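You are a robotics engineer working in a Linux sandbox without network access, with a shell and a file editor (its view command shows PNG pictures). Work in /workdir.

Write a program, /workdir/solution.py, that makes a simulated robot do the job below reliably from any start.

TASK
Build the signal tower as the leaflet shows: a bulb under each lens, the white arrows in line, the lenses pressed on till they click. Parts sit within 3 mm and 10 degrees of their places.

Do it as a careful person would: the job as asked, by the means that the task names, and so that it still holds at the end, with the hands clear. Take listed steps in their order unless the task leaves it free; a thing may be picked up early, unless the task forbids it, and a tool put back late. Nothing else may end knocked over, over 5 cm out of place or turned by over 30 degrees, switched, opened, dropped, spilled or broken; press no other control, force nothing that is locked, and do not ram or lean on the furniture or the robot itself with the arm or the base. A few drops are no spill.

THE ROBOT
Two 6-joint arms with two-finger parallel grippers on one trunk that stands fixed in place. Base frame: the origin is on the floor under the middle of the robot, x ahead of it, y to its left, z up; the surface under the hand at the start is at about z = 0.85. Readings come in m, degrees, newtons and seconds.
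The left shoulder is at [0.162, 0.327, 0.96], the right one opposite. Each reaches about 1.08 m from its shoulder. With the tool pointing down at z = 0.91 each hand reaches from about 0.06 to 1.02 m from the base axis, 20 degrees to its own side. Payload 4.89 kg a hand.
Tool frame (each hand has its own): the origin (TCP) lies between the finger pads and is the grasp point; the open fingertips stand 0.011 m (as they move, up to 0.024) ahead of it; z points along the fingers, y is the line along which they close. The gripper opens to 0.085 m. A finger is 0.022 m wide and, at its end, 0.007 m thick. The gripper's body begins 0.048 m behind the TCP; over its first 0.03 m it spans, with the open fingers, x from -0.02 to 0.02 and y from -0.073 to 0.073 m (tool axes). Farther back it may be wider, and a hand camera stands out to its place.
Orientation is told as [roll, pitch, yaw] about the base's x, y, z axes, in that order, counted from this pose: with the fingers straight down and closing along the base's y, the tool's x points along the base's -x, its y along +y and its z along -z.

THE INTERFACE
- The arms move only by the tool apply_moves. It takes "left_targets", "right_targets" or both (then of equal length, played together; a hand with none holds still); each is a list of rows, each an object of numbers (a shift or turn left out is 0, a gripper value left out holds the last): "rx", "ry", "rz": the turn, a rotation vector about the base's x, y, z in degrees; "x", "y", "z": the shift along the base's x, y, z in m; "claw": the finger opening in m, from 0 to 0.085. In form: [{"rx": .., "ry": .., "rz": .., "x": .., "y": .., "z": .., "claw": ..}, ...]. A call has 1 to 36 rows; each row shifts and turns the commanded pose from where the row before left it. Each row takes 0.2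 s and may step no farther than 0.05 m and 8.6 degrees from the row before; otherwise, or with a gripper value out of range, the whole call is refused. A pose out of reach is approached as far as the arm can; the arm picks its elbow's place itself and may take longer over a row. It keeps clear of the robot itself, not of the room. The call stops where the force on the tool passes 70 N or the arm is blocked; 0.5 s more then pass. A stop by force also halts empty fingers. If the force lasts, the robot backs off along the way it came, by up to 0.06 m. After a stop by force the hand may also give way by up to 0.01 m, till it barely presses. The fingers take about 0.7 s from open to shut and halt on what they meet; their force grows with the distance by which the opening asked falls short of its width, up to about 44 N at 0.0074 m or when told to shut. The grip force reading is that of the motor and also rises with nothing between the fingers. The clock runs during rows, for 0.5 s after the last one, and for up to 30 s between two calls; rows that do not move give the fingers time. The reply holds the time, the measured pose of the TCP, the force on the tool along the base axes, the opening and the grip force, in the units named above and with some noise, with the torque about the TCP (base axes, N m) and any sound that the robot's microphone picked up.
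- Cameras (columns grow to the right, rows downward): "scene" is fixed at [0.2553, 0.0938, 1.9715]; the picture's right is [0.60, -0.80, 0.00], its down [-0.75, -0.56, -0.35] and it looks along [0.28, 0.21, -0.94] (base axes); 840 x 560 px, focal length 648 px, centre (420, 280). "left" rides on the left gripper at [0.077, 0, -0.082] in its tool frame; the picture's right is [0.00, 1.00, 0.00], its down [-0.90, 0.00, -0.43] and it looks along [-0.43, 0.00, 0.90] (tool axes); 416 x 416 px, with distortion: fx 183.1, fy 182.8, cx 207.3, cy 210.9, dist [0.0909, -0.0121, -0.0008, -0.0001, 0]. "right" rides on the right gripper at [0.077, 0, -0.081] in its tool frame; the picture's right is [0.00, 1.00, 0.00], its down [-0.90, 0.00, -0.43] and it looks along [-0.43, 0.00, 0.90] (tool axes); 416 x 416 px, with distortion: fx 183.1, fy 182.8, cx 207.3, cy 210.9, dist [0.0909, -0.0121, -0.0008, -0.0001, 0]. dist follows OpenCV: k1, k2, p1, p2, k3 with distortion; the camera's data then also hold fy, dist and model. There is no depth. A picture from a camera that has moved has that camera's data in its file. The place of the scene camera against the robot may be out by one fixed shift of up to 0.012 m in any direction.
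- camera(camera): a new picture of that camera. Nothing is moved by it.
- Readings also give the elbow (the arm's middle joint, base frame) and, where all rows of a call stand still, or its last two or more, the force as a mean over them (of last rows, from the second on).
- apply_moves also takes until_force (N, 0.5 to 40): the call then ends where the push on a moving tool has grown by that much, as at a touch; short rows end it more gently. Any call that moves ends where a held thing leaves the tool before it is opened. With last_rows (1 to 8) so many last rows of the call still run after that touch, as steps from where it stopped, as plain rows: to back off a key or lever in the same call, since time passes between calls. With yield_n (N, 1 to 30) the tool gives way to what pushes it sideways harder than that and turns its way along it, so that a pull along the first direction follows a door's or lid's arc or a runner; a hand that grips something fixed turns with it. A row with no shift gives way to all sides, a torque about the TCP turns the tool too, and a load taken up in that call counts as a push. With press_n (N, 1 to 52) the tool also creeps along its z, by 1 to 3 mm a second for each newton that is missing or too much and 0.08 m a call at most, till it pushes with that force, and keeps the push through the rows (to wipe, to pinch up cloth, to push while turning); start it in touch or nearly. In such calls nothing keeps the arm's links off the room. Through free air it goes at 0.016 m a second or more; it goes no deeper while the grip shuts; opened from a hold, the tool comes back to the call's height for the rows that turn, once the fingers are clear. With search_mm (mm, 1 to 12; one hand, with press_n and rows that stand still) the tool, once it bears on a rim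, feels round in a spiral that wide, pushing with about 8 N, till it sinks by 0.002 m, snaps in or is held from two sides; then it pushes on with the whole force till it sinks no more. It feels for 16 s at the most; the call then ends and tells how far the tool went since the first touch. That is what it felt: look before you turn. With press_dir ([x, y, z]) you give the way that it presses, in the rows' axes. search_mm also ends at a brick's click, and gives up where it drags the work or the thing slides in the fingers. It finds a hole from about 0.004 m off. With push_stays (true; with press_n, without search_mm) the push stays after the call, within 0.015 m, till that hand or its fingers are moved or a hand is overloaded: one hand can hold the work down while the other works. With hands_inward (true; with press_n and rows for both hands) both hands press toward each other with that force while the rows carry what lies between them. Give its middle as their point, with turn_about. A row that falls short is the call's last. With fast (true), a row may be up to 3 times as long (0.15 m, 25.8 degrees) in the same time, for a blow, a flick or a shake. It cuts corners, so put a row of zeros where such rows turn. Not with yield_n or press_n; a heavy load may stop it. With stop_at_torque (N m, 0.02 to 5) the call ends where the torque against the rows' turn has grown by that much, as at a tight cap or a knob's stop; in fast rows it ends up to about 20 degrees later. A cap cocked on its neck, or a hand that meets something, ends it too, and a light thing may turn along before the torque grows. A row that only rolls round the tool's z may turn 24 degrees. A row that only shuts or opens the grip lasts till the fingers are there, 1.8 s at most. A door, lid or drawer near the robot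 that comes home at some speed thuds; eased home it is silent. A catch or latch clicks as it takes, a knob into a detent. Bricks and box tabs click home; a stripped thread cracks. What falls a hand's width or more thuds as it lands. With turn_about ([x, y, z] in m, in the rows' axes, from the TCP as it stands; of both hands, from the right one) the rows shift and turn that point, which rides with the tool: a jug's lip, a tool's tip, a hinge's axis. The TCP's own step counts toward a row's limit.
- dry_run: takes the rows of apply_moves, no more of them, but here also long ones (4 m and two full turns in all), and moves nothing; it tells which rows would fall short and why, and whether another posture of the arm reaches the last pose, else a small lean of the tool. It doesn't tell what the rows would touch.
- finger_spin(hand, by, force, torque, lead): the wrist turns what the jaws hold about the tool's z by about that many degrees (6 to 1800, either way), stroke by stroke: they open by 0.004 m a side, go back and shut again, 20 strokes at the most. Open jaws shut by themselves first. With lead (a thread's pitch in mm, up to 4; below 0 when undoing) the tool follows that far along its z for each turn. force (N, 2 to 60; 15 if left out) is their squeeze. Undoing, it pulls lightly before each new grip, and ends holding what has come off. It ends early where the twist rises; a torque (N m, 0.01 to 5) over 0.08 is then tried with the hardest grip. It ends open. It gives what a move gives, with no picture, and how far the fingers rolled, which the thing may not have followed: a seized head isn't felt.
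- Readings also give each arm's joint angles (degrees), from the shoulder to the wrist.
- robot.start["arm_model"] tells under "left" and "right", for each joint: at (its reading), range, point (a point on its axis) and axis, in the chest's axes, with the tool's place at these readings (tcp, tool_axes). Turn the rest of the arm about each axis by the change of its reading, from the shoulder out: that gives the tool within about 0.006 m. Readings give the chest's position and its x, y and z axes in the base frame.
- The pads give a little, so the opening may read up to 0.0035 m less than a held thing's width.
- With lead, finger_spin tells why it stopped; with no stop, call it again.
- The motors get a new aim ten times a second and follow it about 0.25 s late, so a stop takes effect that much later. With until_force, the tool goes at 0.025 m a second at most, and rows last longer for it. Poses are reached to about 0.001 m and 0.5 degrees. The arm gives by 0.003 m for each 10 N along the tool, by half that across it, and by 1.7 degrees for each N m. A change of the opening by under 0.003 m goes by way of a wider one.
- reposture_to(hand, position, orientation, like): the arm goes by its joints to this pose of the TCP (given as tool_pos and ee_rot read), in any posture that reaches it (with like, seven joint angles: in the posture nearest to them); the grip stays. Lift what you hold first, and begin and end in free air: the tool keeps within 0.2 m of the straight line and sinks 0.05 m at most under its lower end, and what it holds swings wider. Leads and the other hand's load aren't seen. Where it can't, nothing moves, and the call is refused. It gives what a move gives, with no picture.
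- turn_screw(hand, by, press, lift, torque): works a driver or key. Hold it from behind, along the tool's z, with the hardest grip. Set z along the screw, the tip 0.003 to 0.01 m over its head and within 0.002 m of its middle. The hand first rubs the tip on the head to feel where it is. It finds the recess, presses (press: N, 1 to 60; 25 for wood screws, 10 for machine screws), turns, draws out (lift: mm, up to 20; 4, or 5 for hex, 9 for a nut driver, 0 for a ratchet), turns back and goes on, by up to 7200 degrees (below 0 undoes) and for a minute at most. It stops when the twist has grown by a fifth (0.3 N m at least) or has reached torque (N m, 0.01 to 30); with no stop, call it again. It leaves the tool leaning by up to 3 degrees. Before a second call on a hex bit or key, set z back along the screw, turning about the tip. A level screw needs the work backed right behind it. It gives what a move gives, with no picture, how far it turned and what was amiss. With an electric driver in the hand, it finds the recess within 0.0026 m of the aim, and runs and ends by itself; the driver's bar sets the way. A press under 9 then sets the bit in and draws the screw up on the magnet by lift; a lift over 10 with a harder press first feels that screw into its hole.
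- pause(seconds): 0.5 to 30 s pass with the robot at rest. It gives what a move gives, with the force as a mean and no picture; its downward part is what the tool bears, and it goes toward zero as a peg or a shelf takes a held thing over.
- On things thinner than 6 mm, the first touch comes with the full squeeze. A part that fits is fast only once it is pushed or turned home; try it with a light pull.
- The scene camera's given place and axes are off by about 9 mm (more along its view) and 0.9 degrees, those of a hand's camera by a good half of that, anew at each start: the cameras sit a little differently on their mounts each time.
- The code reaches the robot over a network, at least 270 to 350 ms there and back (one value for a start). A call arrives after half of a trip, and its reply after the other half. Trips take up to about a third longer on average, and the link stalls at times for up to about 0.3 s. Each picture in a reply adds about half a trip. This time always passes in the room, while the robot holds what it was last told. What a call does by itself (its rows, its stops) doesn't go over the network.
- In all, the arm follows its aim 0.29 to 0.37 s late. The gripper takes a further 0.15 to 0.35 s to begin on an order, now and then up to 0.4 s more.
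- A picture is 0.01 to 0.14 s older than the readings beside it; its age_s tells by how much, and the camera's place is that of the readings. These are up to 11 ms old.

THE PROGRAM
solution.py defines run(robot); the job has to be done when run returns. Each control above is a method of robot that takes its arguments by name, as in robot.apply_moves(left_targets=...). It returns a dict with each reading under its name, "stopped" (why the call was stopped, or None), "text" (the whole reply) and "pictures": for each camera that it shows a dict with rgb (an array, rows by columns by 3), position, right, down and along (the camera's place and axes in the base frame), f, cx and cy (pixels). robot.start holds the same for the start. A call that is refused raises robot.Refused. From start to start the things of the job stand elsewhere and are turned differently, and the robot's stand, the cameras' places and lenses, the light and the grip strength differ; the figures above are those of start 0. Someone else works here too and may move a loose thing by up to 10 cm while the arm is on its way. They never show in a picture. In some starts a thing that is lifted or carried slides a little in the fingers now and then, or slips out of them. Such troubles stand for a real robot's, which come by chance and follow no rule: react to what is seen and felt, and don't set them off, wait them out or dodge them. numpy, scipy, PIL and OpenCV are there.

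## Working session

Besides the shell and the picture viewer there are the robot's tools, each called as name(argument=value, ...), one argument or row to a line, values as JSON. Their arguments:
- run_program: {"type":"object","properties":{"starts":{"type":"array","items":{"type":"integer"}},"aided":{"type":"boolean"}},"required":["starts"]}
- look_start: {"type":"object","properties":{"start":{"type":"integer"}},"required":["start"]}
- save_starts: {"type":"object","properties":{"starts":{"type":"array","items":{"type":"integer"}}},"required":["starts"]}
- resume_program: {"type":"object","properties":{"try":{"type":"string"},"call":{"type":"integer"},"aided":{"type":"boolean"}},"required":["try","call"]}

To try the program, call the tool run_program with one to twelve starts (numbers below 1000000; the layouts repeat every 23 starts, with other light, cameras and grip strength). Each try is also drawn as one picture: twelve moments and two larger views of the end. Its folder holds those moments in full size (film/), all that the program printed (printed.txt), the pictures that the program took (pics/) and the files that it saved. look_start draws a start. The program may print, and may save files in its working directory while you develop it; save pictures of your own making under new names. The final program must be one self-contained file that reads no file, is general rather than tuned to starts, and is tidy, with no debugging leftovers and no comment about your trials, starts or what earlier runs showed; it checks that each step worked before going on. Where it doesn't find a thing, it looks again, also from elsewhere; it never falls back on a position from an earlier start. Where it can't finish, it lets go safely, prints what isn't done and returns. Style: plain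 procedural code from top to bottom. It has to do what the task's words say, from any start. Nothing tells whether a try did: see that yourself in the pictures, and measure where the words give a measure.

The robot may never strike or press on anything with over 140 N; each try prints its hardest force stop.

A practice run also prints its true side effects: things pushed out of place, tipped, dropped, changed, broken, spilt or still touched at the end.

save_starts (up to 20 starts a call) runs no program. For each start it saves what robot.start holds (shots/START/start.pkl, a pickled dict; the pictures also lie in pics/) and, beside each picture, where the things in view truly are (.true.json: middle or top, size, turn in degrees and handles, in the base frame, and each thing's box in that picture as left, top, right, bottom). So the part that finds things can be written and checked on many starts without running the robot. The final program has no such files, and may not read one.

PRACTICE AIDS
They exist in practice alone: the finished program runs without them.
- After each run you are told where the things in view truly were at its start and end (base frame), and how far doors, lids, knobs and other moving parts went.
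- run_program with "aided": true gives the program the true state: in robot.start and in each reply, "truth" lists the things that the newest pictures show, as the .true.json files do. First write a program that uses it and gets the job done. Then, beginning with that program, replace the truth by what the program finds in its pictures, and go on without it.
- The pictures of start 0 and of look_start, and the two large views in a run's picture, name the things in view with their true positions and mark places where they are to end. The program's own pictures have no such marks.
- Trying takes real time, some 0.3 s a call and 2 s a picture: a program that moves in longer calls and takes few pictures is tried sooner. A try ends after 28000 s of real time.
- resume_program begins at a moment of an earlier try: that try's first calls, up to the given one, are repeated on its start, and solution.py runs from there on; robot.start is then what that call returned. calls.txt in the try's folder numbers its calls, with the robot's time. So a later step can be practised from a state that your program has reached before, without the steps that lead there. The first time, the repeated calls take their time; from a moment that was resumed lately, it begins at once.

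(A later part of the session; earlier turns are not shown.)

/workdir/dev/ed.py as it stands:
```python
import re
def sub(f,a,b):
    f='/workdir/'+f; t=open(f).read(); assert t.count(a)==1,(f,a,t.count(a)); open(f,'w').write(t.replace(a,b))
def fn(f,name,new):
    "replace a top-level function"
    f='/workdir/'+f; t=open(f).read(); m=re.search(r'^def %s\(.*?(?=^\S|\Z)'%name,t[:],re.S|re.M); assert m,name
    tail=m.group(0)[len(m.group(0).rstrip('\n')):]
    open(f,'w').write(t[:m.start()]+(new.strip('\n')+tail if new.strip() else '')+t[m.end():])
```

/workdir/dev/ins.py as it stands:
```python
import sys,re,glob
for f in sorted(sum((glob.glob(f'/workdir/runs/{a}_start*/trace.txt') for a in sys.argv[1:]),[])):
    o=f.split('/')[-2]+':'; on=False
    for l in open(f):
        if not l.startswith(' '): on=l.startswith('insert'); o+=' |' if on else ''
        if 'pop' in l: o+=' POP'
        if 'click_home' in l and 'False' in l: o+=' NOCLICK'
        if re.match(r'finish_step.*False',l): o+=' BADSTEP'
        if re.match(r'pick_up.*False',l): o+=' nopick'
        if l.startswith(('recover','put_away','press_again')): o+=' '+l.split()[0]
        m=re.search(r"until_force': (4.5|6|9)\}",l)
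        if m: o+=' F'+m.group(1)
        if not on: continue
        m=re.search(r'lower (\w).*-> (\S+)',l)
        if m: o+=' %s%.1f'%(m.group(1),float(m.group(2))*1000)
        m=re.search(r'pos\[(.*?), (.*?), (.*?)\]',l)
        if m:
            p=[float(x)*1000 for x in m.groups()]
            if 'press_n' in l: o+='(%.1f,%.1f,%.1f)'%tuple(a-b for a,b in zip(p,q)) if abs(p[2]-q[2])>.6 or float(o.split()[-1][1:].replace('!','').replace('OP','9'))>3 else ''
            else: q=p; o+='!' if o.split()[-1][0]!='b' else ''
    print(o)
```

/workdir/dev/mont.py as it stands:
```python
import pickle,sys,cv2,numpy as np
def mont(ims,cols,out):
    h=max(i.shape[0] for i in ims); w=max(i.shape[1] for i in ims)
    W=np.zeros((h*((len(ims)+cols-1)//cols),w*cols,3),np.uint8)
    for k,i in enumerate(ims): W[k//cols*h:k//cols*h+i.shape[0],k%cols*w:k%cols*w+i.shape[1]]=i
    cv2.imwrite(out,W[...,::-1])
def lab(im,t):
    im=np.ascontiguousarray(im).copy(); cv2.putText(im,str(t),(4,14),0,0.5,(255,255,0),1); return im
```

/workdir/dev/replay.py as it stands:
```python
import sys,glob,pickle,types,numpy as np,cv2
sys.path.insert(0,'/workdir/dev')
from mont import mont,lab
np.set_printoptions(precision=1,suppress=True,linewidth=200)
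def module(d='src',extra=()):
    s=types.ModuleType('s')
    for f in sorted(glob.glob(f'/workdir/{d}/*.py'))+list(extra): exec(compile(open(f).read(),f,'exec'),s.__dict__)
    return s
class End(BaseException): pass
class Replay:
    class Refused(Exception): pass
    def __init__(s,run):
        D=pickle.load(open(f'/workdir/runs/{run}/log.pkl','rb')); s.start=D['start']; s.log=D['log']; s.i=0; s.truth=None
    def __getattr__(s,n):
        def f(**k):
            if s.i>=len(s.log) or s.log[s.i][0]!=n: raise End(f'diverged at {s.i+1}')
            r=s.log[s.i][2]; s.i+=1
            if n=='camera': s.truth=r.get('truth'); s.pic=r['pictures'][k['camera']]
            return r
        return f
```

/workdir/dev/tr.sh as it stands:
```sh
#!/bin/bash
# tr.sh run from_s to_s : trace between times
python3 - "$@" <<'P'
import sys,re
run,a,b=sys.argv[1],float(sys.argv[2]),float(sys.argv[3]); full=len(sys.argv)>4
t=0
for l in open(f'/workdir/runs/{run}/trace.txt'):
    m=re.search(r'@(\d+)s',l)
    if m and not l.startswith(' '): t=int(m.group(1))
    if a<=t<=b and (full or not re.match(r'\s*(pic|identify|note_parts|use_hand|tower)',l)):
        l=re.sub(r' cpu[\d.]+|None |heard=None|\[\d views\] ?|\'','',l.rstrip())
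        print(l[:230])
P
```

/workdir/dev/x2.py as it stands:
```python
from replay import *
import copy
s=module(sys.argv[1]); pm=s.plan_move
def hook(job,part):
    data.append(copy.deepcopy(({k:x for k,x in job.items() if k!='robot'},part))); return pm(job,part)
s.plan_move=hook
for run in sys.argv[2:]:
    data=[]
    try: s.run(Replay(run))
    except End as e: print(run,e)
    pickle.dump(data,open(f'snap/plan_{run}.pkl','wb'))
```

run_program(
  starts=[16,4,6,7,12,13,15,18,21,22,26,37],
  aided=true,
)

```text
start 16: the program ran to its end; ended at 830 s after 250 calls; force stops 0; side effects: none; picture: runs/016_start16/film.png
truly, at the start (base frame, m): bulb middle [0.906, -0.174, 0.865], turned -33.0 degrees; bulb middle [0.632, -0.164, 0.865], turned 110.0 degrees; bulb middle [0.863, 0.102, 0.865], turned -22.0 degrees; green lens middle [0.774, -0.261, 0.886], turned -42.0 degrees; orange lens middle [1.023, -0.081, 0.88], turned -160.0 degrees; red lens middle [0.691, -0.29, 0.883], turned -39.0 degrees
truly, at the end (base frame, m): bulb middle [0.906, -0.174, 0.865], turned -33.0 degrees; bulb middle [0.813, -0.148, 0.992], turned -150.0 degrees; bulb middle [0.813, -0.149, 0.952], turned 76.0 degrees; green lens middle [0.813, -0.148, 0.961], turned -135.0 degrees; orange lens middle [0.813, -0.148, 1.001], turned -134.0 degrees; red lens middle [0.691, -0.29, 0.883], turned -39.0 degrees
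truly, parts that move: emergency stop button slides from 0 (shut) to 5 (open) mm: 0 at the start, 0 to 0 on the way, 0 at the end; loose back film margin turns from -100 (shut) to 100 (open) degrees: -0 at the start, -0 to -0 on the way, -0 at the end
Not done: bulb, red
heard [(70, 'snap'), (147, 'snap')]

start 4: the program ran to its end; ended at 563 s after 206 calls; force stops 0; side effects: none; picture: runs/016_start4/film.png
truly, at the start (base frame, m): bulb middle [0.391, 0.475, 0.865], turned -165.0 degrees; bulb middle [0.384, 0.593, 0.858], turned -87.0 degrees; bulb middle [0.507, 0.461, 0.877], turned -79.0 degrees; green lens middle [0.485, 0.124, 0.886], turned -146.0 degrees; orange lens middle [0.572, 0.249, 0.886], turned 63.0 degrees; red lens middle [0.577, 0.077, 0.871], turned -12.0 degrees; tower foot middle [0.53, 0.37, 0.903], turned -90.0 degrees; grey kit board middle [0.525, 0.37, 0.86], turned -90.0 degrees; black cylinder middle [0.66, 0.317, 0.909], turned 21.0 degrees; black cylinder middle [0.71, 0.37, 0.909], turned -16.0 degrees
truly, at the end (base frame, m): green lens middle [0.53, 0.37, 0.961], turned -89.0 degrees; orange lens middle [0.53, 0.37, 1.001], turned -89.0 degrees; red lens middle [0.53, 0.37, 1.038], turned -89.0 degrees; tower foot middle [0.53, 0.37, 0.903], turned -90.0 degrees; grey kit board middle [0.525, 0.37, 0.86], turned -90.0 degrees
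truly, parts that move: emergency stop button slides from 0 (shut) to 5 (open) mm: 0 at the start, 0 to 0 on the way, 0 at the end; loose front film margin turns from -100 (shut) to 100 (open) degrees: 0.1 at the start, 0.1 to 0.1 on the way, 0.1 at the end
The tower is built.
heard [(74, 'snap'), (128, 'snap'), (203, 'snap')]

start 6: the program ran to its end; ended at 585 s after 211 calls; force stops 0; side effects: none; picture: runs/016_start6/film.png
truly, at the start (base frame, m): bulb middle [0.532, 0.57, 0.865], turned -80.0 degrees; bulb middle [0.672, 0.657, 0.858], turned 2.0 degrees; bulb middle [0.506, 0.199, 0.865], turned 151.0 degrees; green lens middle [0.528, 0.366, 0.881], turned 170.0 degrees; orange lens middle [0.727, 0.558, 0.88], turned 163.0 degrees; red lens middle [0.52, 0.44, 0.871], turned -97.0 degrees; tower foot middle [0.63, 0.37, 0.903], turned -90.0 degrees; grey kit board middle [0.625, 0.37, 0.86], turned -90.0 degrees
truly, at the end (base frame, m): green lens middle [0.63, 0.37, 0.961], turned -89.0 degrees; orange lens middle [0.63, 0.37, 1.001], turned -90.0 degrees; red lens middle [0.63, 0.37, 1.038], turned -88.0 degrees
truly, parts that move: loose front film margin turns from -100 (shut) to 100 (open) degrees: 0.1 at the start, 0.1 to 0.1 on the way, 0.1 at the end; emergency stop button slides from 0 (shut) to 5 (open) mm: 0 at the start, 0 to 0 on the way, 0 at the end
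The tower is built.
heard [(70, 'snap'), (123, 'snap'), (208, 'snap')]

start 7: the program ran to its end; ended at 491 s after 183 calls; force stops 0; side effects: none; picture: runs/016_start7/film.png
truly, at the start (base frame, m): bulb middle [0.389, 0.388, 0.865], turned -99.0 degrees; bulb middle [0.397, 0.464, 0.865], turned -129.0 degrees; bulb middle [0.484, 0.449, 0.877], turned -105.0 degrees; green lens middle [0.624, 0.114, 0.88], turned 0.0 degrees; orange lens middle [0.432, 0.606, 0.881], turned -78.0 degrees; red lens middle [0.516, 0.075, 0.871], turned 88.0 degrees; tower foot middle [0.53, 0.37, 0.903], turned -90.0 degrees; grey kit board middle [0.525, 0.37, 0.86], turned -90.0 degrees; black cylinder middle [0.66, 0.317, 0.909], turned 21.0 degrees; black cylinder middle [0.71, 0.37, 0.909], turned -16.0 degrees; black cylinder middle [0.759, 0.424, 0.909], turned -53.0 degrees; black cylinder middle [0.712, 0.264, 0.909], turned 58.0 degrees
truly, at the end (base frame, m): green lens middle [0.53, 0.37, 0.961], turned -89.0 degrees; orange lens middle [0.53, 0.37, 1.001], turned -89.0 degrees; red lens middle [0.53, 0.37, 1.038], turned -89.0 degrees; tower foot middle [0.53, 0.37, 0.903], turned -90.0 degrees; grey kit board middle [0.525, 0.37, 0.86], turned -90.0 degrees
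truly, parts that move: loose front film margin turns from -100 (shut) to 100 (open) degrees: 0.1 at the start, 0.1 to 0.1 on the way, 0.1 at the end
The tower is built.
heard [(75, 'snap'), (126, 'snap'), (180, 'snap')]

start 12: the program ran to its end; ended at 629 s after 220 calls; force stops 0; side effects: none; picture: runs/016_start12/film.png
truly, at the start (base frame, m): bulb middle [0.403, 0.454, 0.865], turned -85.0 degrees; bulb middle [0.418, 0.193, 0.865], turned 146.0 degrees; bulb middle [0.505, 0.648, 0.858], turned 171.0 degrees; green lens middle [0.496, 0.124, 0.886], turned 25.0 degrees; orange lens middle [0.511, 0.274, 0.886], turned -97.0 degrees; red lens middle [0.601, 0.115, 0.878], turned 11.0 degrees; tower foot middle [0.53, 0.37, 0.903], turned -90.0 degrees; grey kit board middle [0.525, 0.37, 0.86], turned -90.0 degrees; black cylinder middle [0.712, 0.264, 0.909], turned 58.0 degrees; black cylinder middle [0.66, 0.317, 0.909], turned 21.0 degrees
truly, at the end (base frame, m): green lens middle [0.53, 0.37, 0.961], turned -89.0 degrees; orange lens middle [0.53, 0.37, 1.001], turned -90.0 degrees; red lens middle [0.53, 0.37, 1.038], turned -89.0 degrees; tower foot middle [0.53, 0.37, 0.903], turned -90.0 degrees; grey kit board middle [0.525, 0.37, 0.86], turned -90.0 degrees
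truly, parts that move: loose back film margin turns from -100 (shut) to 100 (open) degrees: -0 at the start, -0 to -0 on the way, -0 at the end; emergency stop button slides from 0 (shut) to 5 (open) mm: 0 at the start, 0 to 0 on the way, 0 at the end; loose front film margin turns from -100 (shut) to 100 (open) degrees: 0.1 at the start, 0.1 to 0.1 on the way, 0.1 at the end
The tower is built.
heard [(75, 'snap'), (126, 'snap'), (217, 'snap')]

start 13: the program ran to its end; ended at 491 s after 181 calls; force stops 0; side effects: none; picture: runs/016_start13/film.png
truly, at the start (base frame, m): bulb middle [0.577, 0.72, 0.865], turned -17.0 degrees; bulb middle [0.624, 0.663, 0.877], turned 40.0 degrees; bulb middle [0.523, 0.253, 0.877], turned -170.0 degrees; green lens middle [0.61, 0.179, 0.886], turned 150.0 degrees; orange lens middle [0.476, 0.697, 0.874], turned 99.0 degrees; red lens middle [0.437, 0.382, 0.871], turned -133.0 degrees; emergency stop button middle [0.588, 0.986, 0.995], slid to 0.0 (shut 0.0, open 0.005); loose front film margin middle [0.584, 1.06, 0.922], turned to 0.1 degrees (shut -100.0, open 100.0); wooden dowel middle [0.623, 0.99, 0.899], turned -55.0 degrees; teach pendant middle [0.68, 1.071, 0.951], turned -90.0 degrees
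truly, at the end (base frame, m): green lens middle [0.58, 0.42, 0.961], turned -89.0 degrees; orange lens middle [0.58, 0.42, 1.001], turned -90.0 degrees; red lens middle [0.58, 0.42, 1.038], turned -90.0 degrees; tower foot middle [0.58, 0.42, 0.903], turned -90.0 degrees; grey kit board middle [0.575, 0.42, 0.86], turned -90.0 degrees
truly, parts that move: emergency stop button slides from 0 (shut) to 5 (open) mm: 0 at the start, 0 to 0 on the way, 0 at the end; loose front film margin turns from -100 (shut) to 100 (open) degrees: 0.1 at the start, 0.1 to 0.1 on the way, 0.1 at the end
The tower is built.
heard [(70, 'snap'), (127, 'snap'), (178, 'snap')]

start 15: the program ran to its end; ended at 541 s after 189 calls; force stops 0; side effects: none; picture: runs/016_start15/film.png
truly, at the start (base frame, m): bulb middle [0.757, 0.381, 0.865], turned 106.0 degrees; bulb middle [0.68, 0.584, 0.877], turned -88.0 degrees; bulb middle [0.526, 0.516, 0.865], turned -16.0 degrees; green lens middle [0.588, 0.229, 0.886], turned 73.0 degrees; orange lens middle [0.523, 0.575, 0.88], turned -180.0 degrees; red lens middle [0.492, 0.332, 0.871], turned 28.0 degrees; emergency stop button middle [0.638, 0.936, 0.995], slid to 0.0 (shut 0.0, open 0.005)
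truly, at the end (base frame, m): green lens middle [0.63, 0.37, 0.961], turned -90.0 degrees; orange lens middle [0.63, 0.37, 1.001], turned -89.0 degrees; red lens middle [0.63, 0.37, 1.038], turned -90.0 degrees
truly, parts that move: emergency stop button slides from 0 (shut) to 5 (open) mm: 0 at the start, 0 to 0 on the way, 0 at the end
The tower is built.
heard [(73, 'snap'), (130, 'snap'), (186, 'snap')]

start 18: the program ran to its end; ended at 460 s after 177 calls; force stops 0; side effects: none; picture: runs/016_start18/film.png
truly, at the start (base frame, m): bulb middle [0.701, 0.561, 0.865], turned -146.0 degrees; bulb middle [0.433, 0.632, 0.865], turned 20.0 degrees; bulb middle [0.687, 0.474, 0.865], turned 152.0 degrees; green lens middle [0.623, 0.298, 0.886], turned 145.0 degrees; orange lens middle [0.466, 0.501, 0.874], turned -134.0 degrees; red lens middle [0.511, 0.313, 0.883], turned -91.0 degrees
truly, at the end (base frame, m): green lens middle [0.58, 0.42, 0.961], turned -90.0 degrees; orange lens middle [0.58, 0.42, 1.001], turned -89.0 degrees; red lens middle [0.58, 0.42, 1.038], turned -89.0 degrees; tower foot middle [0.58, 0.42, 0.903], turned -90.0 degrees; grey kit board middle [0.575, 0.42, 0.86], turned -90.0 degrees
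truly, parts that move: emergency stop button slides from 0 (shut) to 5 (open) mm: 0 at the start, 0 to 0 on the way, 0 at the end; loose back film margin turns from -100 (shut) to 100 (open) degrees: -0 at the start, -0 to -0 on the way, -0 at the end
The tower is built.
heard [(72, 'snap'), (123, 'snap'), (174, 'snap')]

start 21: the program ran to its end; ended at 505 s after 186 calls; force stops 0; side effects: none; picture: runs/016_start21/film.png
truly, at the start (base frame, m): bulb middle [0.395, 0.408, 0.865], turned 10.0 degrees; bulb middle [0.396, 0.549, 0.865], turned 40.0 degrees; bulb middle [0.519, 0.643, 0.865], turned 46.0 degrees; green lens middle [0.632, 0.186, 0.874], turned -4.0 degrees; orange lens middle [0.536, 0.552, 0.886], turned -30.0 degrees; red lens middle [0.476, 0.122, 0.883], turned 18.0 degrees; tower foot middle [0.53, 0.37, 0.903], turned -90.0 degrees; grey kit board middle [0.525, 0.37, 0.86], turned -90.0 degrees; black cylinder middle [0.711, 0.264, 0.909], turned 58.0 degrees; black cylinder middle [0.66, 0.317, 0.909], turned 21.0 degrees; black cylinder middle [0.71, 0.37, 0.909], turned -16.0 degrees; black cylinder middle [0.762, 0.319, 0.909], turned 95.0 degrees
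truly, at the end (base frame, m): green lens middle [0.53, 0.37, 0.961], turned -90.0 degrees; orange lens middle [0.53, 0.37, 1.001], turned -88.0 degrees; red lens middle [0.53, 0.37, 1.038], turned -88.0 degrees; tower foot middle [0.53, 0.37, 0.903], turned -90.0 degrees; grey kit board middle [0.525, 0.37, 0.86], turned -90.0 degrees
truly, parts that move: loose front film margin turns from -100 (shut) to 100 (open) degrees: 0.1 at the start, 0.1 to 0.1 on the way, 0.1 at the end
The tower is built.
heard [(75, 'snap'), (126, 'snap'), (183, 'snap')]

start 22: the program ran to its end; ended at 446 s after 169 calls; force stops 0; side effects: none; picture: runs/016_start22/film.png
truly, at the start (base frame, m): bulb middle [0.722, 0.086, 0.877], turned -79.0 degrees; bulb middle [0.738, -0.16, 0.865], turned 44.0 degrees; bulb middle [0.946, 0.109, 0.877], turned -116.0 degrees; green lens middle [0.587, -0.013, 0.881], turned 112.0 degrees; orange lens middle [0.788, 0.195, 0.874], turned -135.0 degrees; red lens middle [0.541, -0.095, 0.883], turned -38.0 degrees; tower foot middle [0.742, -0.007, 0.903], turned -135.0 degrees; black cylinder middle [0.796, -0.136, 0.909], turned -24.0 degrees; grey kit board middle [0.739, -0.004, 0.86], turned -135.0 degrees
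truly, at the end (base frame, m): bulb middle [0.679, 0.013, 0.87], turned -31.0 degrees; green lens middle [0.742, -0.007, 0.961], turned -134.0 degrees; orange lens middle [0.742, -0.007, 1.001], turned -134.0 degrees; red lens middle [0.541, -0.095, 0.883], turned -38.0 degrees
truly, parts that move: emergency stop button slides from 0 (shut) to 5 (open) mm: 0 at the start, 0 to 0 on the way, 0 at the end
Not done: bulb, red
heard [(77, 'snap'), (137, 'snap')]

start 26: the program ran to its end; ended at 654 s after 241 calls; force stops 0; side effects: none; picture: runs/016_start26/film.png
truly, at the start (base frame, m): bulb middle [0.589, 0.651, 0.858], turned -8.0 degrees; bulb middle [0.408, 0.31, 0.865], turned -85.0 degrees; bulb middle [0.615, 0.528, 0.865], turned -74.0 degrees; green lens middle [0.627, 0.446, 0.88], turned 87.0 degrees; orange lens middle [0.485, 0.236, 0.886], turned 142.0 degrees; red lens middle [0.381, 0.505, 0.871], turned -11.0 degrees; tower foot middle [0.53, 0.37, 0.903], turned -90.0 degrees; grey kit board middle [0.525, 0.37, 0.86], turned -90.0 degrees; black cylinder middle [0.66, 0.317, 0.909], turned 21.0 degrees; black cylinder middle [0.71, 0.37, 0.909], turned -16.0 degrees; black cylinder middle [0.759, 0.424, 0.909], turned -53.0 degrees; black cylinder middle [0.813, 0.478, 0.909], turned -90.0 degrees
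truly, at the end (base frame, m): green lens middle [0.53, 0.37, 0.961], turned -89.0 degrees; orange lens middle [0.53, 0.37, 1.001], turned -89.0 degrees; red lens middle [0.53, 0.37, 1.038], turned -89.0 degrees; tower foot middle [0.53, 0.37, 0.903], turned -90.0 degrees; grey kit board middle [0.525, 0.37, 0.86], turned -90.0 degrees
truly, parts that move: emergency stop button slides from 0 (shut) to 5 (open) mm: 0 at the start, 0 to 0 on the way, 0 at the end; loose back film margin turns from -100 (shut) to 100 (open) degrees: -0 at the start, -0 to -0 on the way, -0 at the end; loose front film margin turns from -100 (shut) to 100 (open) degrees: 0.1 at the start, 0.1 to 0.1 on the way, 0.1 at the end
The tower is built.
heard [(93, 'snap'), (152, 'snap'), (238, 'snap')]

start 37: the program ran to its end; ended at 665 s after 241 calls; force stops 0; side effects: none; picture: runs/016_start37/film.png
truly, at the start (base frame, m): bulb middle [0.97, 0.092, 0.865], turned 38.0 degrees; bulb middle [0.717, 0.13, 0.865], turned -161.0 degrees; bulb middle [0.721, -0.107, 0.877], turned -116.0 degrees; green lens middle [0.612, -0.145, 0.886], turned 58.0 degrees; orange lens middle [0.844, 0.116, 0.886], turned -17.0 degrees; red lens middle [0.728, -0.186, 0.871], turned -63.0 degrees
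truly, at the end (base frame, m): green lens middle [0.778, 0.028, 0.961], turned -134.0 degrees; orange lens middle [0.778, 0.028, 1.001], turned -134.0 degrees; red lens middle [0.778, 0.028, 1.038], turned -133.0 degrees
truly, parts that move: emergency stop button slides from 0 (shut) to 5 (open) mm: 0 at the start, 0 to 0 on the way, 0 at the end
The orange slipped from the fingers.
The tower is built.
heard [(72, 'snap'), (187, 'snap'), (238, 'snap')]
```

```bash
cd /workdir && cp -r src src_016; python3 dev/ins.py 016; dev/tr.sh 016_start16 420 520 | cut -c1-200; echo; dev/tr.sh 016_start22 370 500 full| cut -c1-200
```

```text
016_start12: | b6.3(-0.4,-1.2,-6.9) | g3.8 | b7.6(0.5,-0.1,-6.3) | o4.2 | b5.7(-0.2,-0.6,-6.3) | r3.8
016_start13: | b4.5(0.1,0.1,-5.3) | g3.9 | b7.2(0.1,-1.3,-5.2) | o4.6 | b-0.1 | r4.3
016_start15: | b-0.4(0.5,0.2,-1.5) | g4.8 | b0.8(0.5,0.0,-1.2) | o7.1! o5.2 | b4.2(-0.1,-0.1,-5.6) | r2.5
016_start16: | b-0.6 | g4.0 | b-0.9 | o3.1 nopick nopick nopick nopick nopick nopick nopick nopick nopick nopick nopick nopick nopick nopick nopick nopick nopick nopick nopick nopick nopick nopick nopick nopick nopick
016_start18: | b4.2(-1.4,-0.1,-3.3) | g4.7 | b4.6(-0.2,0.3,-6.1) | o4.8 | b4.9(0.0,0.2,-6.1) | r4.1
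016_start21: | b-1.1 | g3.5 | b-1.3 | o3.5 | b4.3(0.5,-0.5,-6.1) | r4.0
016_start22: | b-1.2 | g6.2! g4.0 | b5.0(-0.2,-0.3,-6.1) | o3.7
016_start26: | b5.1(-0.2,0.0,-5.6) | g5.3! nopick | b-1.2 | o4.0 | b5.1(0.4,-0.2,-6.0) | r4.5
016_start37: | b-1.5 | g2.9 | b4.6(-0.1,0.1,-5.5) |! recover | o5.2 | b-1.1 | r4.3
016_start4: | b-0.8 | g4.9 | b4.6(0.3,-0.2,-3.7) | o4.3 | b6.6(0.4,-0.4,-6.1) | r4.1
016_start6: | b4.2(0.3,0.1,-5.7) | g3.4 | b-1.7 | o4.2 | b4.6(0.4,0.3,-6.1) | r3.2
016_start7: | b-0.7 | g4.2 | b5.5(-0.1,0.0,-6.0) | o4.5 | b0.0 | r4.6
examine bulb(905.0 -174.1 864.6 t0 a37 s0.84) -> bulb(905.1 -174.2 864.7 t0 a37 s0.85) ERR[-0.9, -0.2, -0.3] t0 a-123 @431s
plan_move bulb(905.1 -174.2 864.7 t0 a37 s0.85) -> [grip(0.0 0.0 23.2 lean-0.0 spin-180 w0.041 c9) bulb(812.9 -148.1 1032.1 t0 a135*)]  @431s
  travel [0.905, -0.174, 0.98]  -> False  @431s
examine bulb(905.1 -174.2 864.7 t0 a37 s0.85) -> bulb(905.2 -174.0 864.8 t0 a37 s0.84) ERR[-0.8, 0.0, -0.2] t0 a-123 @448s
plan_move bulb(905.2 -174.0 864.8 t0 a37 s0.84) -> [grip(0.0 0.0 23.2 lean-0.0 spin-180 w0.041 c9) bulb(812.9 -148.1 1032.1 t0 a135*)]  @448s
  travel [0.905, -0.174, 0.98]  -> False  @448s
examine bulb(905.2 -174.0 864.8 t0 a37 s0.84) -> bulb(905.0 -173.8 864.9 t0 a37 s0.84) ERR[-1.0, 0.2, -0.1] t0 a-123 @465s
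plan_move bulb(905.0 -173.8 864.9 t0 a37 s0.84) -> [grip(0.0 0.0 23.2 lean-0.0 spin-180 w0.041 c8) bulb(812.9 -148.1 1032.1 t0 a135*)]  @465s
  travel [0.905, -0.174, 0.98]  -> False  @465s
examine bulb(905.0 -173.8 864.9 t0 a37 s0.84) -> bulb(905.2 -174.2 864.6 t0 a37 s0.84) ERR[-0.8, -0.2, -0.4] t0 a-123 @483s
plan_move bulb(905.2 -174.2 864.6 t0 a37 s0.84) -> [grip(0.0 0.0 23.2 lean-0.0 spin-180 w0.041 c9) bulb(812.9 -148.1 1032.1 t0 a135*)]  @483s
  travel [0.905, -0.174, 0.98]  -> False  @483s
examine bulb(905.2 -174.2 864.6 t0 a37 s0.84) -> bulb(905.3 -174.1 864.6 t0 a37 s0.85) ERR[-0.7, -0.1, -0.4] t0 a-123 @500s
plan_move bulb(905.3 -174.1 864.6 t0 a37 s0.85) -> [grip(0.0 0.0 23.2 lean-0.0 spin-180 w0.041 c9) bulb(812.9 -148.1 1032.1 t0 a135*)]  @500s
  travel [0.905, -0.174, 0.98]  -> False  @500s
examine bulb(905.3 -174.1 864.6 t0 a37 s0.85) -> bulb(905.2 -174.0 864.6 t0 a37 s0.85) ERR[-0.8, 0.0, -0.4] t0 a-123 @516s
plan_move bulb(905.2 -174.0 864.6 t0 a37 s0.85) -> [grip(0.0 0.0 23.2 lean-0.0 spin-180 w0.041 c9) bulb(812.9 -148.1 1032.1 t0 a135*)]  @516s
  travel [0.905, -0.174, 0.98]  -> False  @516s

finish_step  -> True  @371s
    pic #129
    pic #131
    pic #133
  identify orange [0.743, -0.009, 1.002] 0.0200 -> orange(743.1 -8.5 1003.0 t1 a37 s0.68)  ERR[0.1, -1.5, 1.0] t0 a136 @352s
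  click_home orange(743.1 -8.5 1003.0 t1 a37 s0.68) -> True  @371s
    #137 {until_force: 3.5} touch pos[0.7423, -0.0075, 1.05] F[0.1, 0.4, 0.3] gap0.0083 heard=snap
use_hand left ->  @371s
  pic #141
  pic #143
  pic #145
  pic #147
  pic #149
note_parts -> red(540.8 -97.4 882.9 t2 a37 s0.76) bulb(679.7 12.7 871.5 t90 a-121 s0.40) @391s
  identify bulb [0.672, 0.001, 0.876] 0.0300 -> bulb(679.7 12.7 871.5 t90 a-121 s0.40)  ERR[0.7, -0.3, 1.5] t90 a-121 @391s
examine bulb(679.7 12.7 871.5 t90 a-121 s0.40) -> bulb(679.7 12.5 870.8 t90 a-120 s0.55) ERR[0.7, -0.5, 0.8] t90 a-121 @402s
    pic #151
    pic #153
  identify bulb [0.68, 0.013, 0.872] 0.0160 -> bulb(679.7 12.5 870.8 t90 a-120 s0.55)  ERR[0.7, -0.5, 0.8] t90 a-121 @402s
  note_parts -> red(540.8 -97.4 882.9 t2 a37 s0.76) bulb(679.7 12.5 870.8 t90 a-120 s0.55) @402s
    identify bulb [0.757, 0.202, 0.876] 0.0300 ->  @402s
plan_move bulb(679.7 12.5 870.8 t90 a-120 s0.55) ->  @402s
use_hand right ->  @430s
    pic #156
    pic #158
    pic #160
    pic #162
    pic #164
  calibrate -> True [742.098, -6.332, 849.392][0.14, -4.135, 0.852, -12.18, 4.397, 3.649][-0.1, 0.682, -0.284] @430s
examine bulb(679.7 12.5 870.8 t90 a-120 s0.55) -> bulb(679.2 14.7 869.5 t90 a-121 s0.86) ERR[0.2, 1.7, -0.5] t90 a-121 @437s
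    pic #166
    pic #168
  identify bulb [0.68, 0.012, 0.871] 0.0160 -> bulb(679.2 14.7 869.5 t90 a-121 s0.86)  ERR[0.2, 1.7, -0.5] t90 a-121 @437s
  note_parts -> red(540.8 -97.4 882.9 t2 a37 s0.76) bulb(679.2 14.7 869.5 t90 a-121 s0.86) @437s
    identify bulb [0.774, 0.199, 0.874] 0.0300 ->  @437s
plan_move bulb(679.2 14.7 869.5 t90 a-121 s0.86) ->  @437s
```

```bash
cd /workdir/dev && cat > mv.py <<'E'
# things that changed place between pictures while not held
from replay import *
for run in sorted(sum((glob.glob(f'/workdir/runs/{a}*') for a in sys.argv[1:]),[])):
    R=Replay(run.split('/')[-1]); known=[]; held=[]; o=''
    key=lambda t:('bulb' in t['name'] or 'lens' in t['name'])
    seen=[t for t in R.start.get('truth',[]) if key(t)]
    for i,(n,k,r) in enumerate(R.log):
        if n!='camera':
            for h in('left','right'):
                if h+'_targets' in k and .012<r[h+'_finger_gap']<.052 and r[h+'_grasp_force']>15: held.append(r[h+'_tool_pos'])
            continue
        for t in filter(key,r.get('truth',[])):
            c=np.array(t['centre']); same=[u for u in seen if u['name']==t['name']]
            if all(np.linalg.norm(c-u['centre'])>.004 for u in same):
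                if len(same)>=(3 if t['name']=='bulb' else 1) and all(np.linalg.norm(c-p)>.04 for p in held): o+=' #%d %s %s t%s'%(i+1,t['name'],t['centre'],t['tilt'])
                seen.append(t)
    if o: print(run.split('/')[-1],o)
E
python3 mv.py 015 016; ./tr.sh 016_start22 0 300 full | grep -E "^(examine|pick_up)|note_parts" | cut -c1-250
```

```text
015_start1  #111 orange lens [0.534, -0.046, 0.874] t0
015_start14  #46 green lens [0.625, -0.081, 0.886] t0
015_start16  #27 bulb [0.775, 0.096, 0.865] t0
015_start19  #35 bulb [0.736, -0.03, 0.865] t0 #223 red lens [0.464, -0.083, 0.871] t180
015_start9  #149 red lens [0.681, 0.22, 0.871] t0
016_start16  #74 bulb [0.669, -0.081, 0.865] t0
016_start22  #81 bulb [0.679, 0.013, 0.87] t90
016_start26  #101 bulb [0.679, 0.475, 0.865] t0
016_start37  #99 orange lens [0.908, 0.131, 0.886] t0 #115 orange lens [0.983, 0.043, 0.875] t90
016_start4  #46 green lens [0.506, 0.189, 0.886] t0
016_start6  #23 green lens [0.481, 0.342, 0.874] t0
  note_parts -> bulb(722.5 85.0 877.0 t0 a37 s0.79) bulb(946.5 108.6 877.0 t0 a37 s0.76) bulb(737.9 -160.0 865.5 t0 a37 s0.75) green(587.3 -13.6 881.2 t18 a38 s0.64) orange(786.8 194.6 876.7 t4 a38 s0.62) red(541.0 -96.0 883.1 t3 
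examine bulb(946.5 108.6 877.0 t0 a37 s0.76) -> bulb(946.6 107.7 876.3 t0 a37 s0.88) ERR[0.6, -1.3, -0.7] t0 a154 @64s
pick_up bulb(946.6 107.7 876.3 t0 a37 s0.88) grip(1.6 0.0 23.0 lean15.0 spin-150 w0.041 c11) #27 -> True bulb(946.7 107.8 876.3 t0 a37 s0.88) ERR[0.7, -1.2, -0.7] t0 a154 @81s
  note_parts -> bulb(722.5 85.0 877.0 t0 a37 s0.79) bulb(946.6 107.7 876.3 t0 a37 s0.88) bulb(737.9 -160.0 865.5 t0 a37 s0.75) green(587.3 -13.6 881.2 t18 a38 s0.64) orange(786.8 194.6 876.7 t4 a38 s0.62) red(1025.6 278.8 877.4 t8
examine green(587.3 -13.6 881.2 t18 a38 s0.64) -> green(587.6 -13.9 881.3 t18 a24* s0.79) ERR[0.6, -0.9, 0.3] t18 a22 @131s
  note_parts -> bulb(722.5 85.0 877.0 t0 a37 s0.79) bulb(737.9 -160.0 865.5 t0 a37 s0.75) green(587.6 -13.9 881.3 t18 a24* s0.79) orange(786.8 194.6 876.7 t4 a38 s0.62) red(540.8 -97.4 882.9 t2 a37 s0.76) @131s
pick_up green(587.6 -13.9 881.3 t18 a24* s0.79) grip(0.0 0.0 9.0 lean-0.0 spin-0 w0.075 c12) #52 -> True green(587.7 -13.9 881.3 t18 a24* s0.79) ERR[0.7, -0.9, 0.3] t18 a22 @151s
examine bulb(722.5 85.0 877.0 t0 a37 s0.79) -> [] bulb(722.5 85.0 877.0 t0 a37 s0.79) ERR[43.5, 72.0, 7.0] t90 a-121 @231s
examine bulb(737.9 -160.0 865.5 t0 a37 s0.75) -> bulb(738.4 -160.6 865.0 t0 a37 s0.83) ERR[0.4, -0.6, -0.0] t0 a-46 @242s
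  note_parts -> bulb(738.4 -160.6 865.0 t0 a37 s0.83) orange(786.8 194.6 876.7 t4 a38 s0.62) red(540.8 -97.4 882.9 t2 a37 s0.76) @242s
pick_up bulb(738.4 -160.6 865.0 t0 a37 s0.83) grip(2.3 0.0 22.8 lean22.5 spin-120 w0.041 c16) #94 -> True bulb(738.3 -160.5 864.9 t0 a37 s0.83) ERR[0.3, -0.5, -0.1] t0 a-46 @262s
```

```bash
cd /workdir/dev && python3 - <<'E'
from replay import *
R=Replay('016_start22')
for i,(n,k,r) in enumerate(R.log):
    if 66<=i<=83:
        if n=='camera': print(i+1,[(t['centre'],t['tilt'],t['yaw']) for t in r['truth'] if t['name']=='bulb'])
        else: print(i+1,r['left_tool_pos'],r['left_ee_rot'],r.get('heard'))
E
./tr.sh 016_start37 250 480 | cut -c1-200
```

```text
67 [0.7419, -0.0073, 0.9743] [-0.1, 0.2, -44.7] None
68 [0.7435, -0.0073, 1.0029] [-0.2, -29.7, -94.8] None
69 [([0.722, 0.086, 0.877], 0, -79.0), ([0.738, -0.16, 0.865], 0, 44.0), ([0.743, -0.007, 0.952], 0, -18.0)]
70 [0.7428, -0.0077, 1.0029] [0.2, -29.5, -45.3] None
71 [([0.722, 0.086, 0.877], 0, -79.0), ([0.738, -0.16, 0.865], 0, 44.0), ([0.743, -0.007, 0.952], 0, -18.0)]
72 [0.742, -0.0057, 1.0032] [0.1, -29.8, 5.2] None
73 [([0.722, 0.086, 0.877], 0, -79.0), ([0.738, -0.16, 0.865], 0, 44.0), ([0.743, -0.007, 0.952], 0, -18.0)]
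74 [0.7423, -0.0062, 1.029] [0.1, 0.1, -31.9] None
75 [0.7423, -0.0062, 1.029] [0.1, 0.1, -31.9] None
76 [0.7422, -0.0078, 1.0158] [0.1, 0.1, -31.9] None
77 [0.7422, -0.0079, 1.0093] [0.1, 0.2, -31.9] snap
78 [0.7426, -0.007, 1.0301] [-0.4, -0.1, -32.4] None
79 [0.7426, -0.007, 1.03] [-0.4, -0.1, -32.4] None
80 [0.7098, 0.0896, 0.9388] [0.4, -19.7, -11.9] None
81 [([0.679, 0.013, 0.87], 90, -31.0), ([0.738, -0.16, 0.865], 0, 44.0), ([0.743, -0.007, 0.952], 0, -18.0)]
82 [0.7175, 0.0984, 0.9374] [-0.1, -19.4, -72.0] None
83 [([0.679, 0.013, 0.87], 90, -31.0), ([0.738, -0.16, 0.865], 0, 44.0), ([0.743, -0.007, 0.952], 0, -18.0)]
84 [0.7323, 0.0943, 0.9397] [-0.1, -19.8, -146.9] None
finish_step  -> True  @256s
examine orange(842.7 116.7 887.4 t3 a37 s0.70) -> [] orange(842.7 116.7 887.4 t3 a37 s0.70) ERR[-65.3, -14.3, 1.4] t0 a-110 @267s
examine orange(907.1 131.5 886.8 t0 a37 s0.77) -> orange(907.0 131.1 887.1 t0 a-110* s0.76) ERR[-1.0, 0.1, 1.1] t0 a-110 @278s
plan_move orange(907.0 131.1 887.1 t0 a-110* s0.76) -> [grip(0.3 0.0 9.0 lean7.5 spin30 w0.075 c18) orange(776.7 28.1 1002.3 t0 a135*)]  @278s
insert  -> False  @299s
  travel [0.776, 0.029, 1.035]  -> False  @299s
    #112 {} stopped in row 7 (left hand): the held thing left the tool; the commanded pose is now the measured one pos[0.8689, 0.1437, 1.0693] F[-0.2, 0.2, 0.1] gap0.0001 
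recover  ->  @349s
  finish_step  -> False  @314s
  finish_step  -> True  @328s
examine orange(982.4 43.1 875.5 t91 a135 s0.65) -> orange(981.9 42.9 875.7 t89 a135 s0.78) ERR[-1.1, -0.1, 0.7] t90 a-45 @366s
plan_move orange(981.9 42.9 875.7 t89 a135 s0.78) -> [grip(1.2 0.0 8.6 lean37.5 spin-0 w0.075 c36) orange(726.2 190.4 875.3 t0 a-45)]  @366s
set_down orange(726.2 190.4 875.3 t0 a-45) -> True  @416s
  measure_load view -> grip(0.3 0.1 8.9 lean37.2 spin-43 w0.075 c36)orange(725.2 190.7 946.8 t1 a-88) ERR[-2.8, 0.7, 0.8] t1 a-89 @395s
  lower orange(726.2 190.4 875.3 t0 a-45) 0.0060 -> -0.0007  @410s
    #151 {until_force: 2} touch pos[0.7334, 0.1911, 0.8812] F[0.6, 0.0, -0.2] gap0.05 
examine orange(726.2 190.4 875.3 t0 a-45) -> orange(728.2 191.1 874.9 t0 a-45* s0.81) ERR[-0.8, 0.1, 0.9] t0 a-45 @451s
plan_move orange(728.2 191.1 874.9 t0 a-45* s0.81) -> [grip(0.0 0.0 9.0 lean-0.0 spin-0 w0.075 c0) orange(776.7 28.1 1002.3 t0 a135*)]  @451s
```

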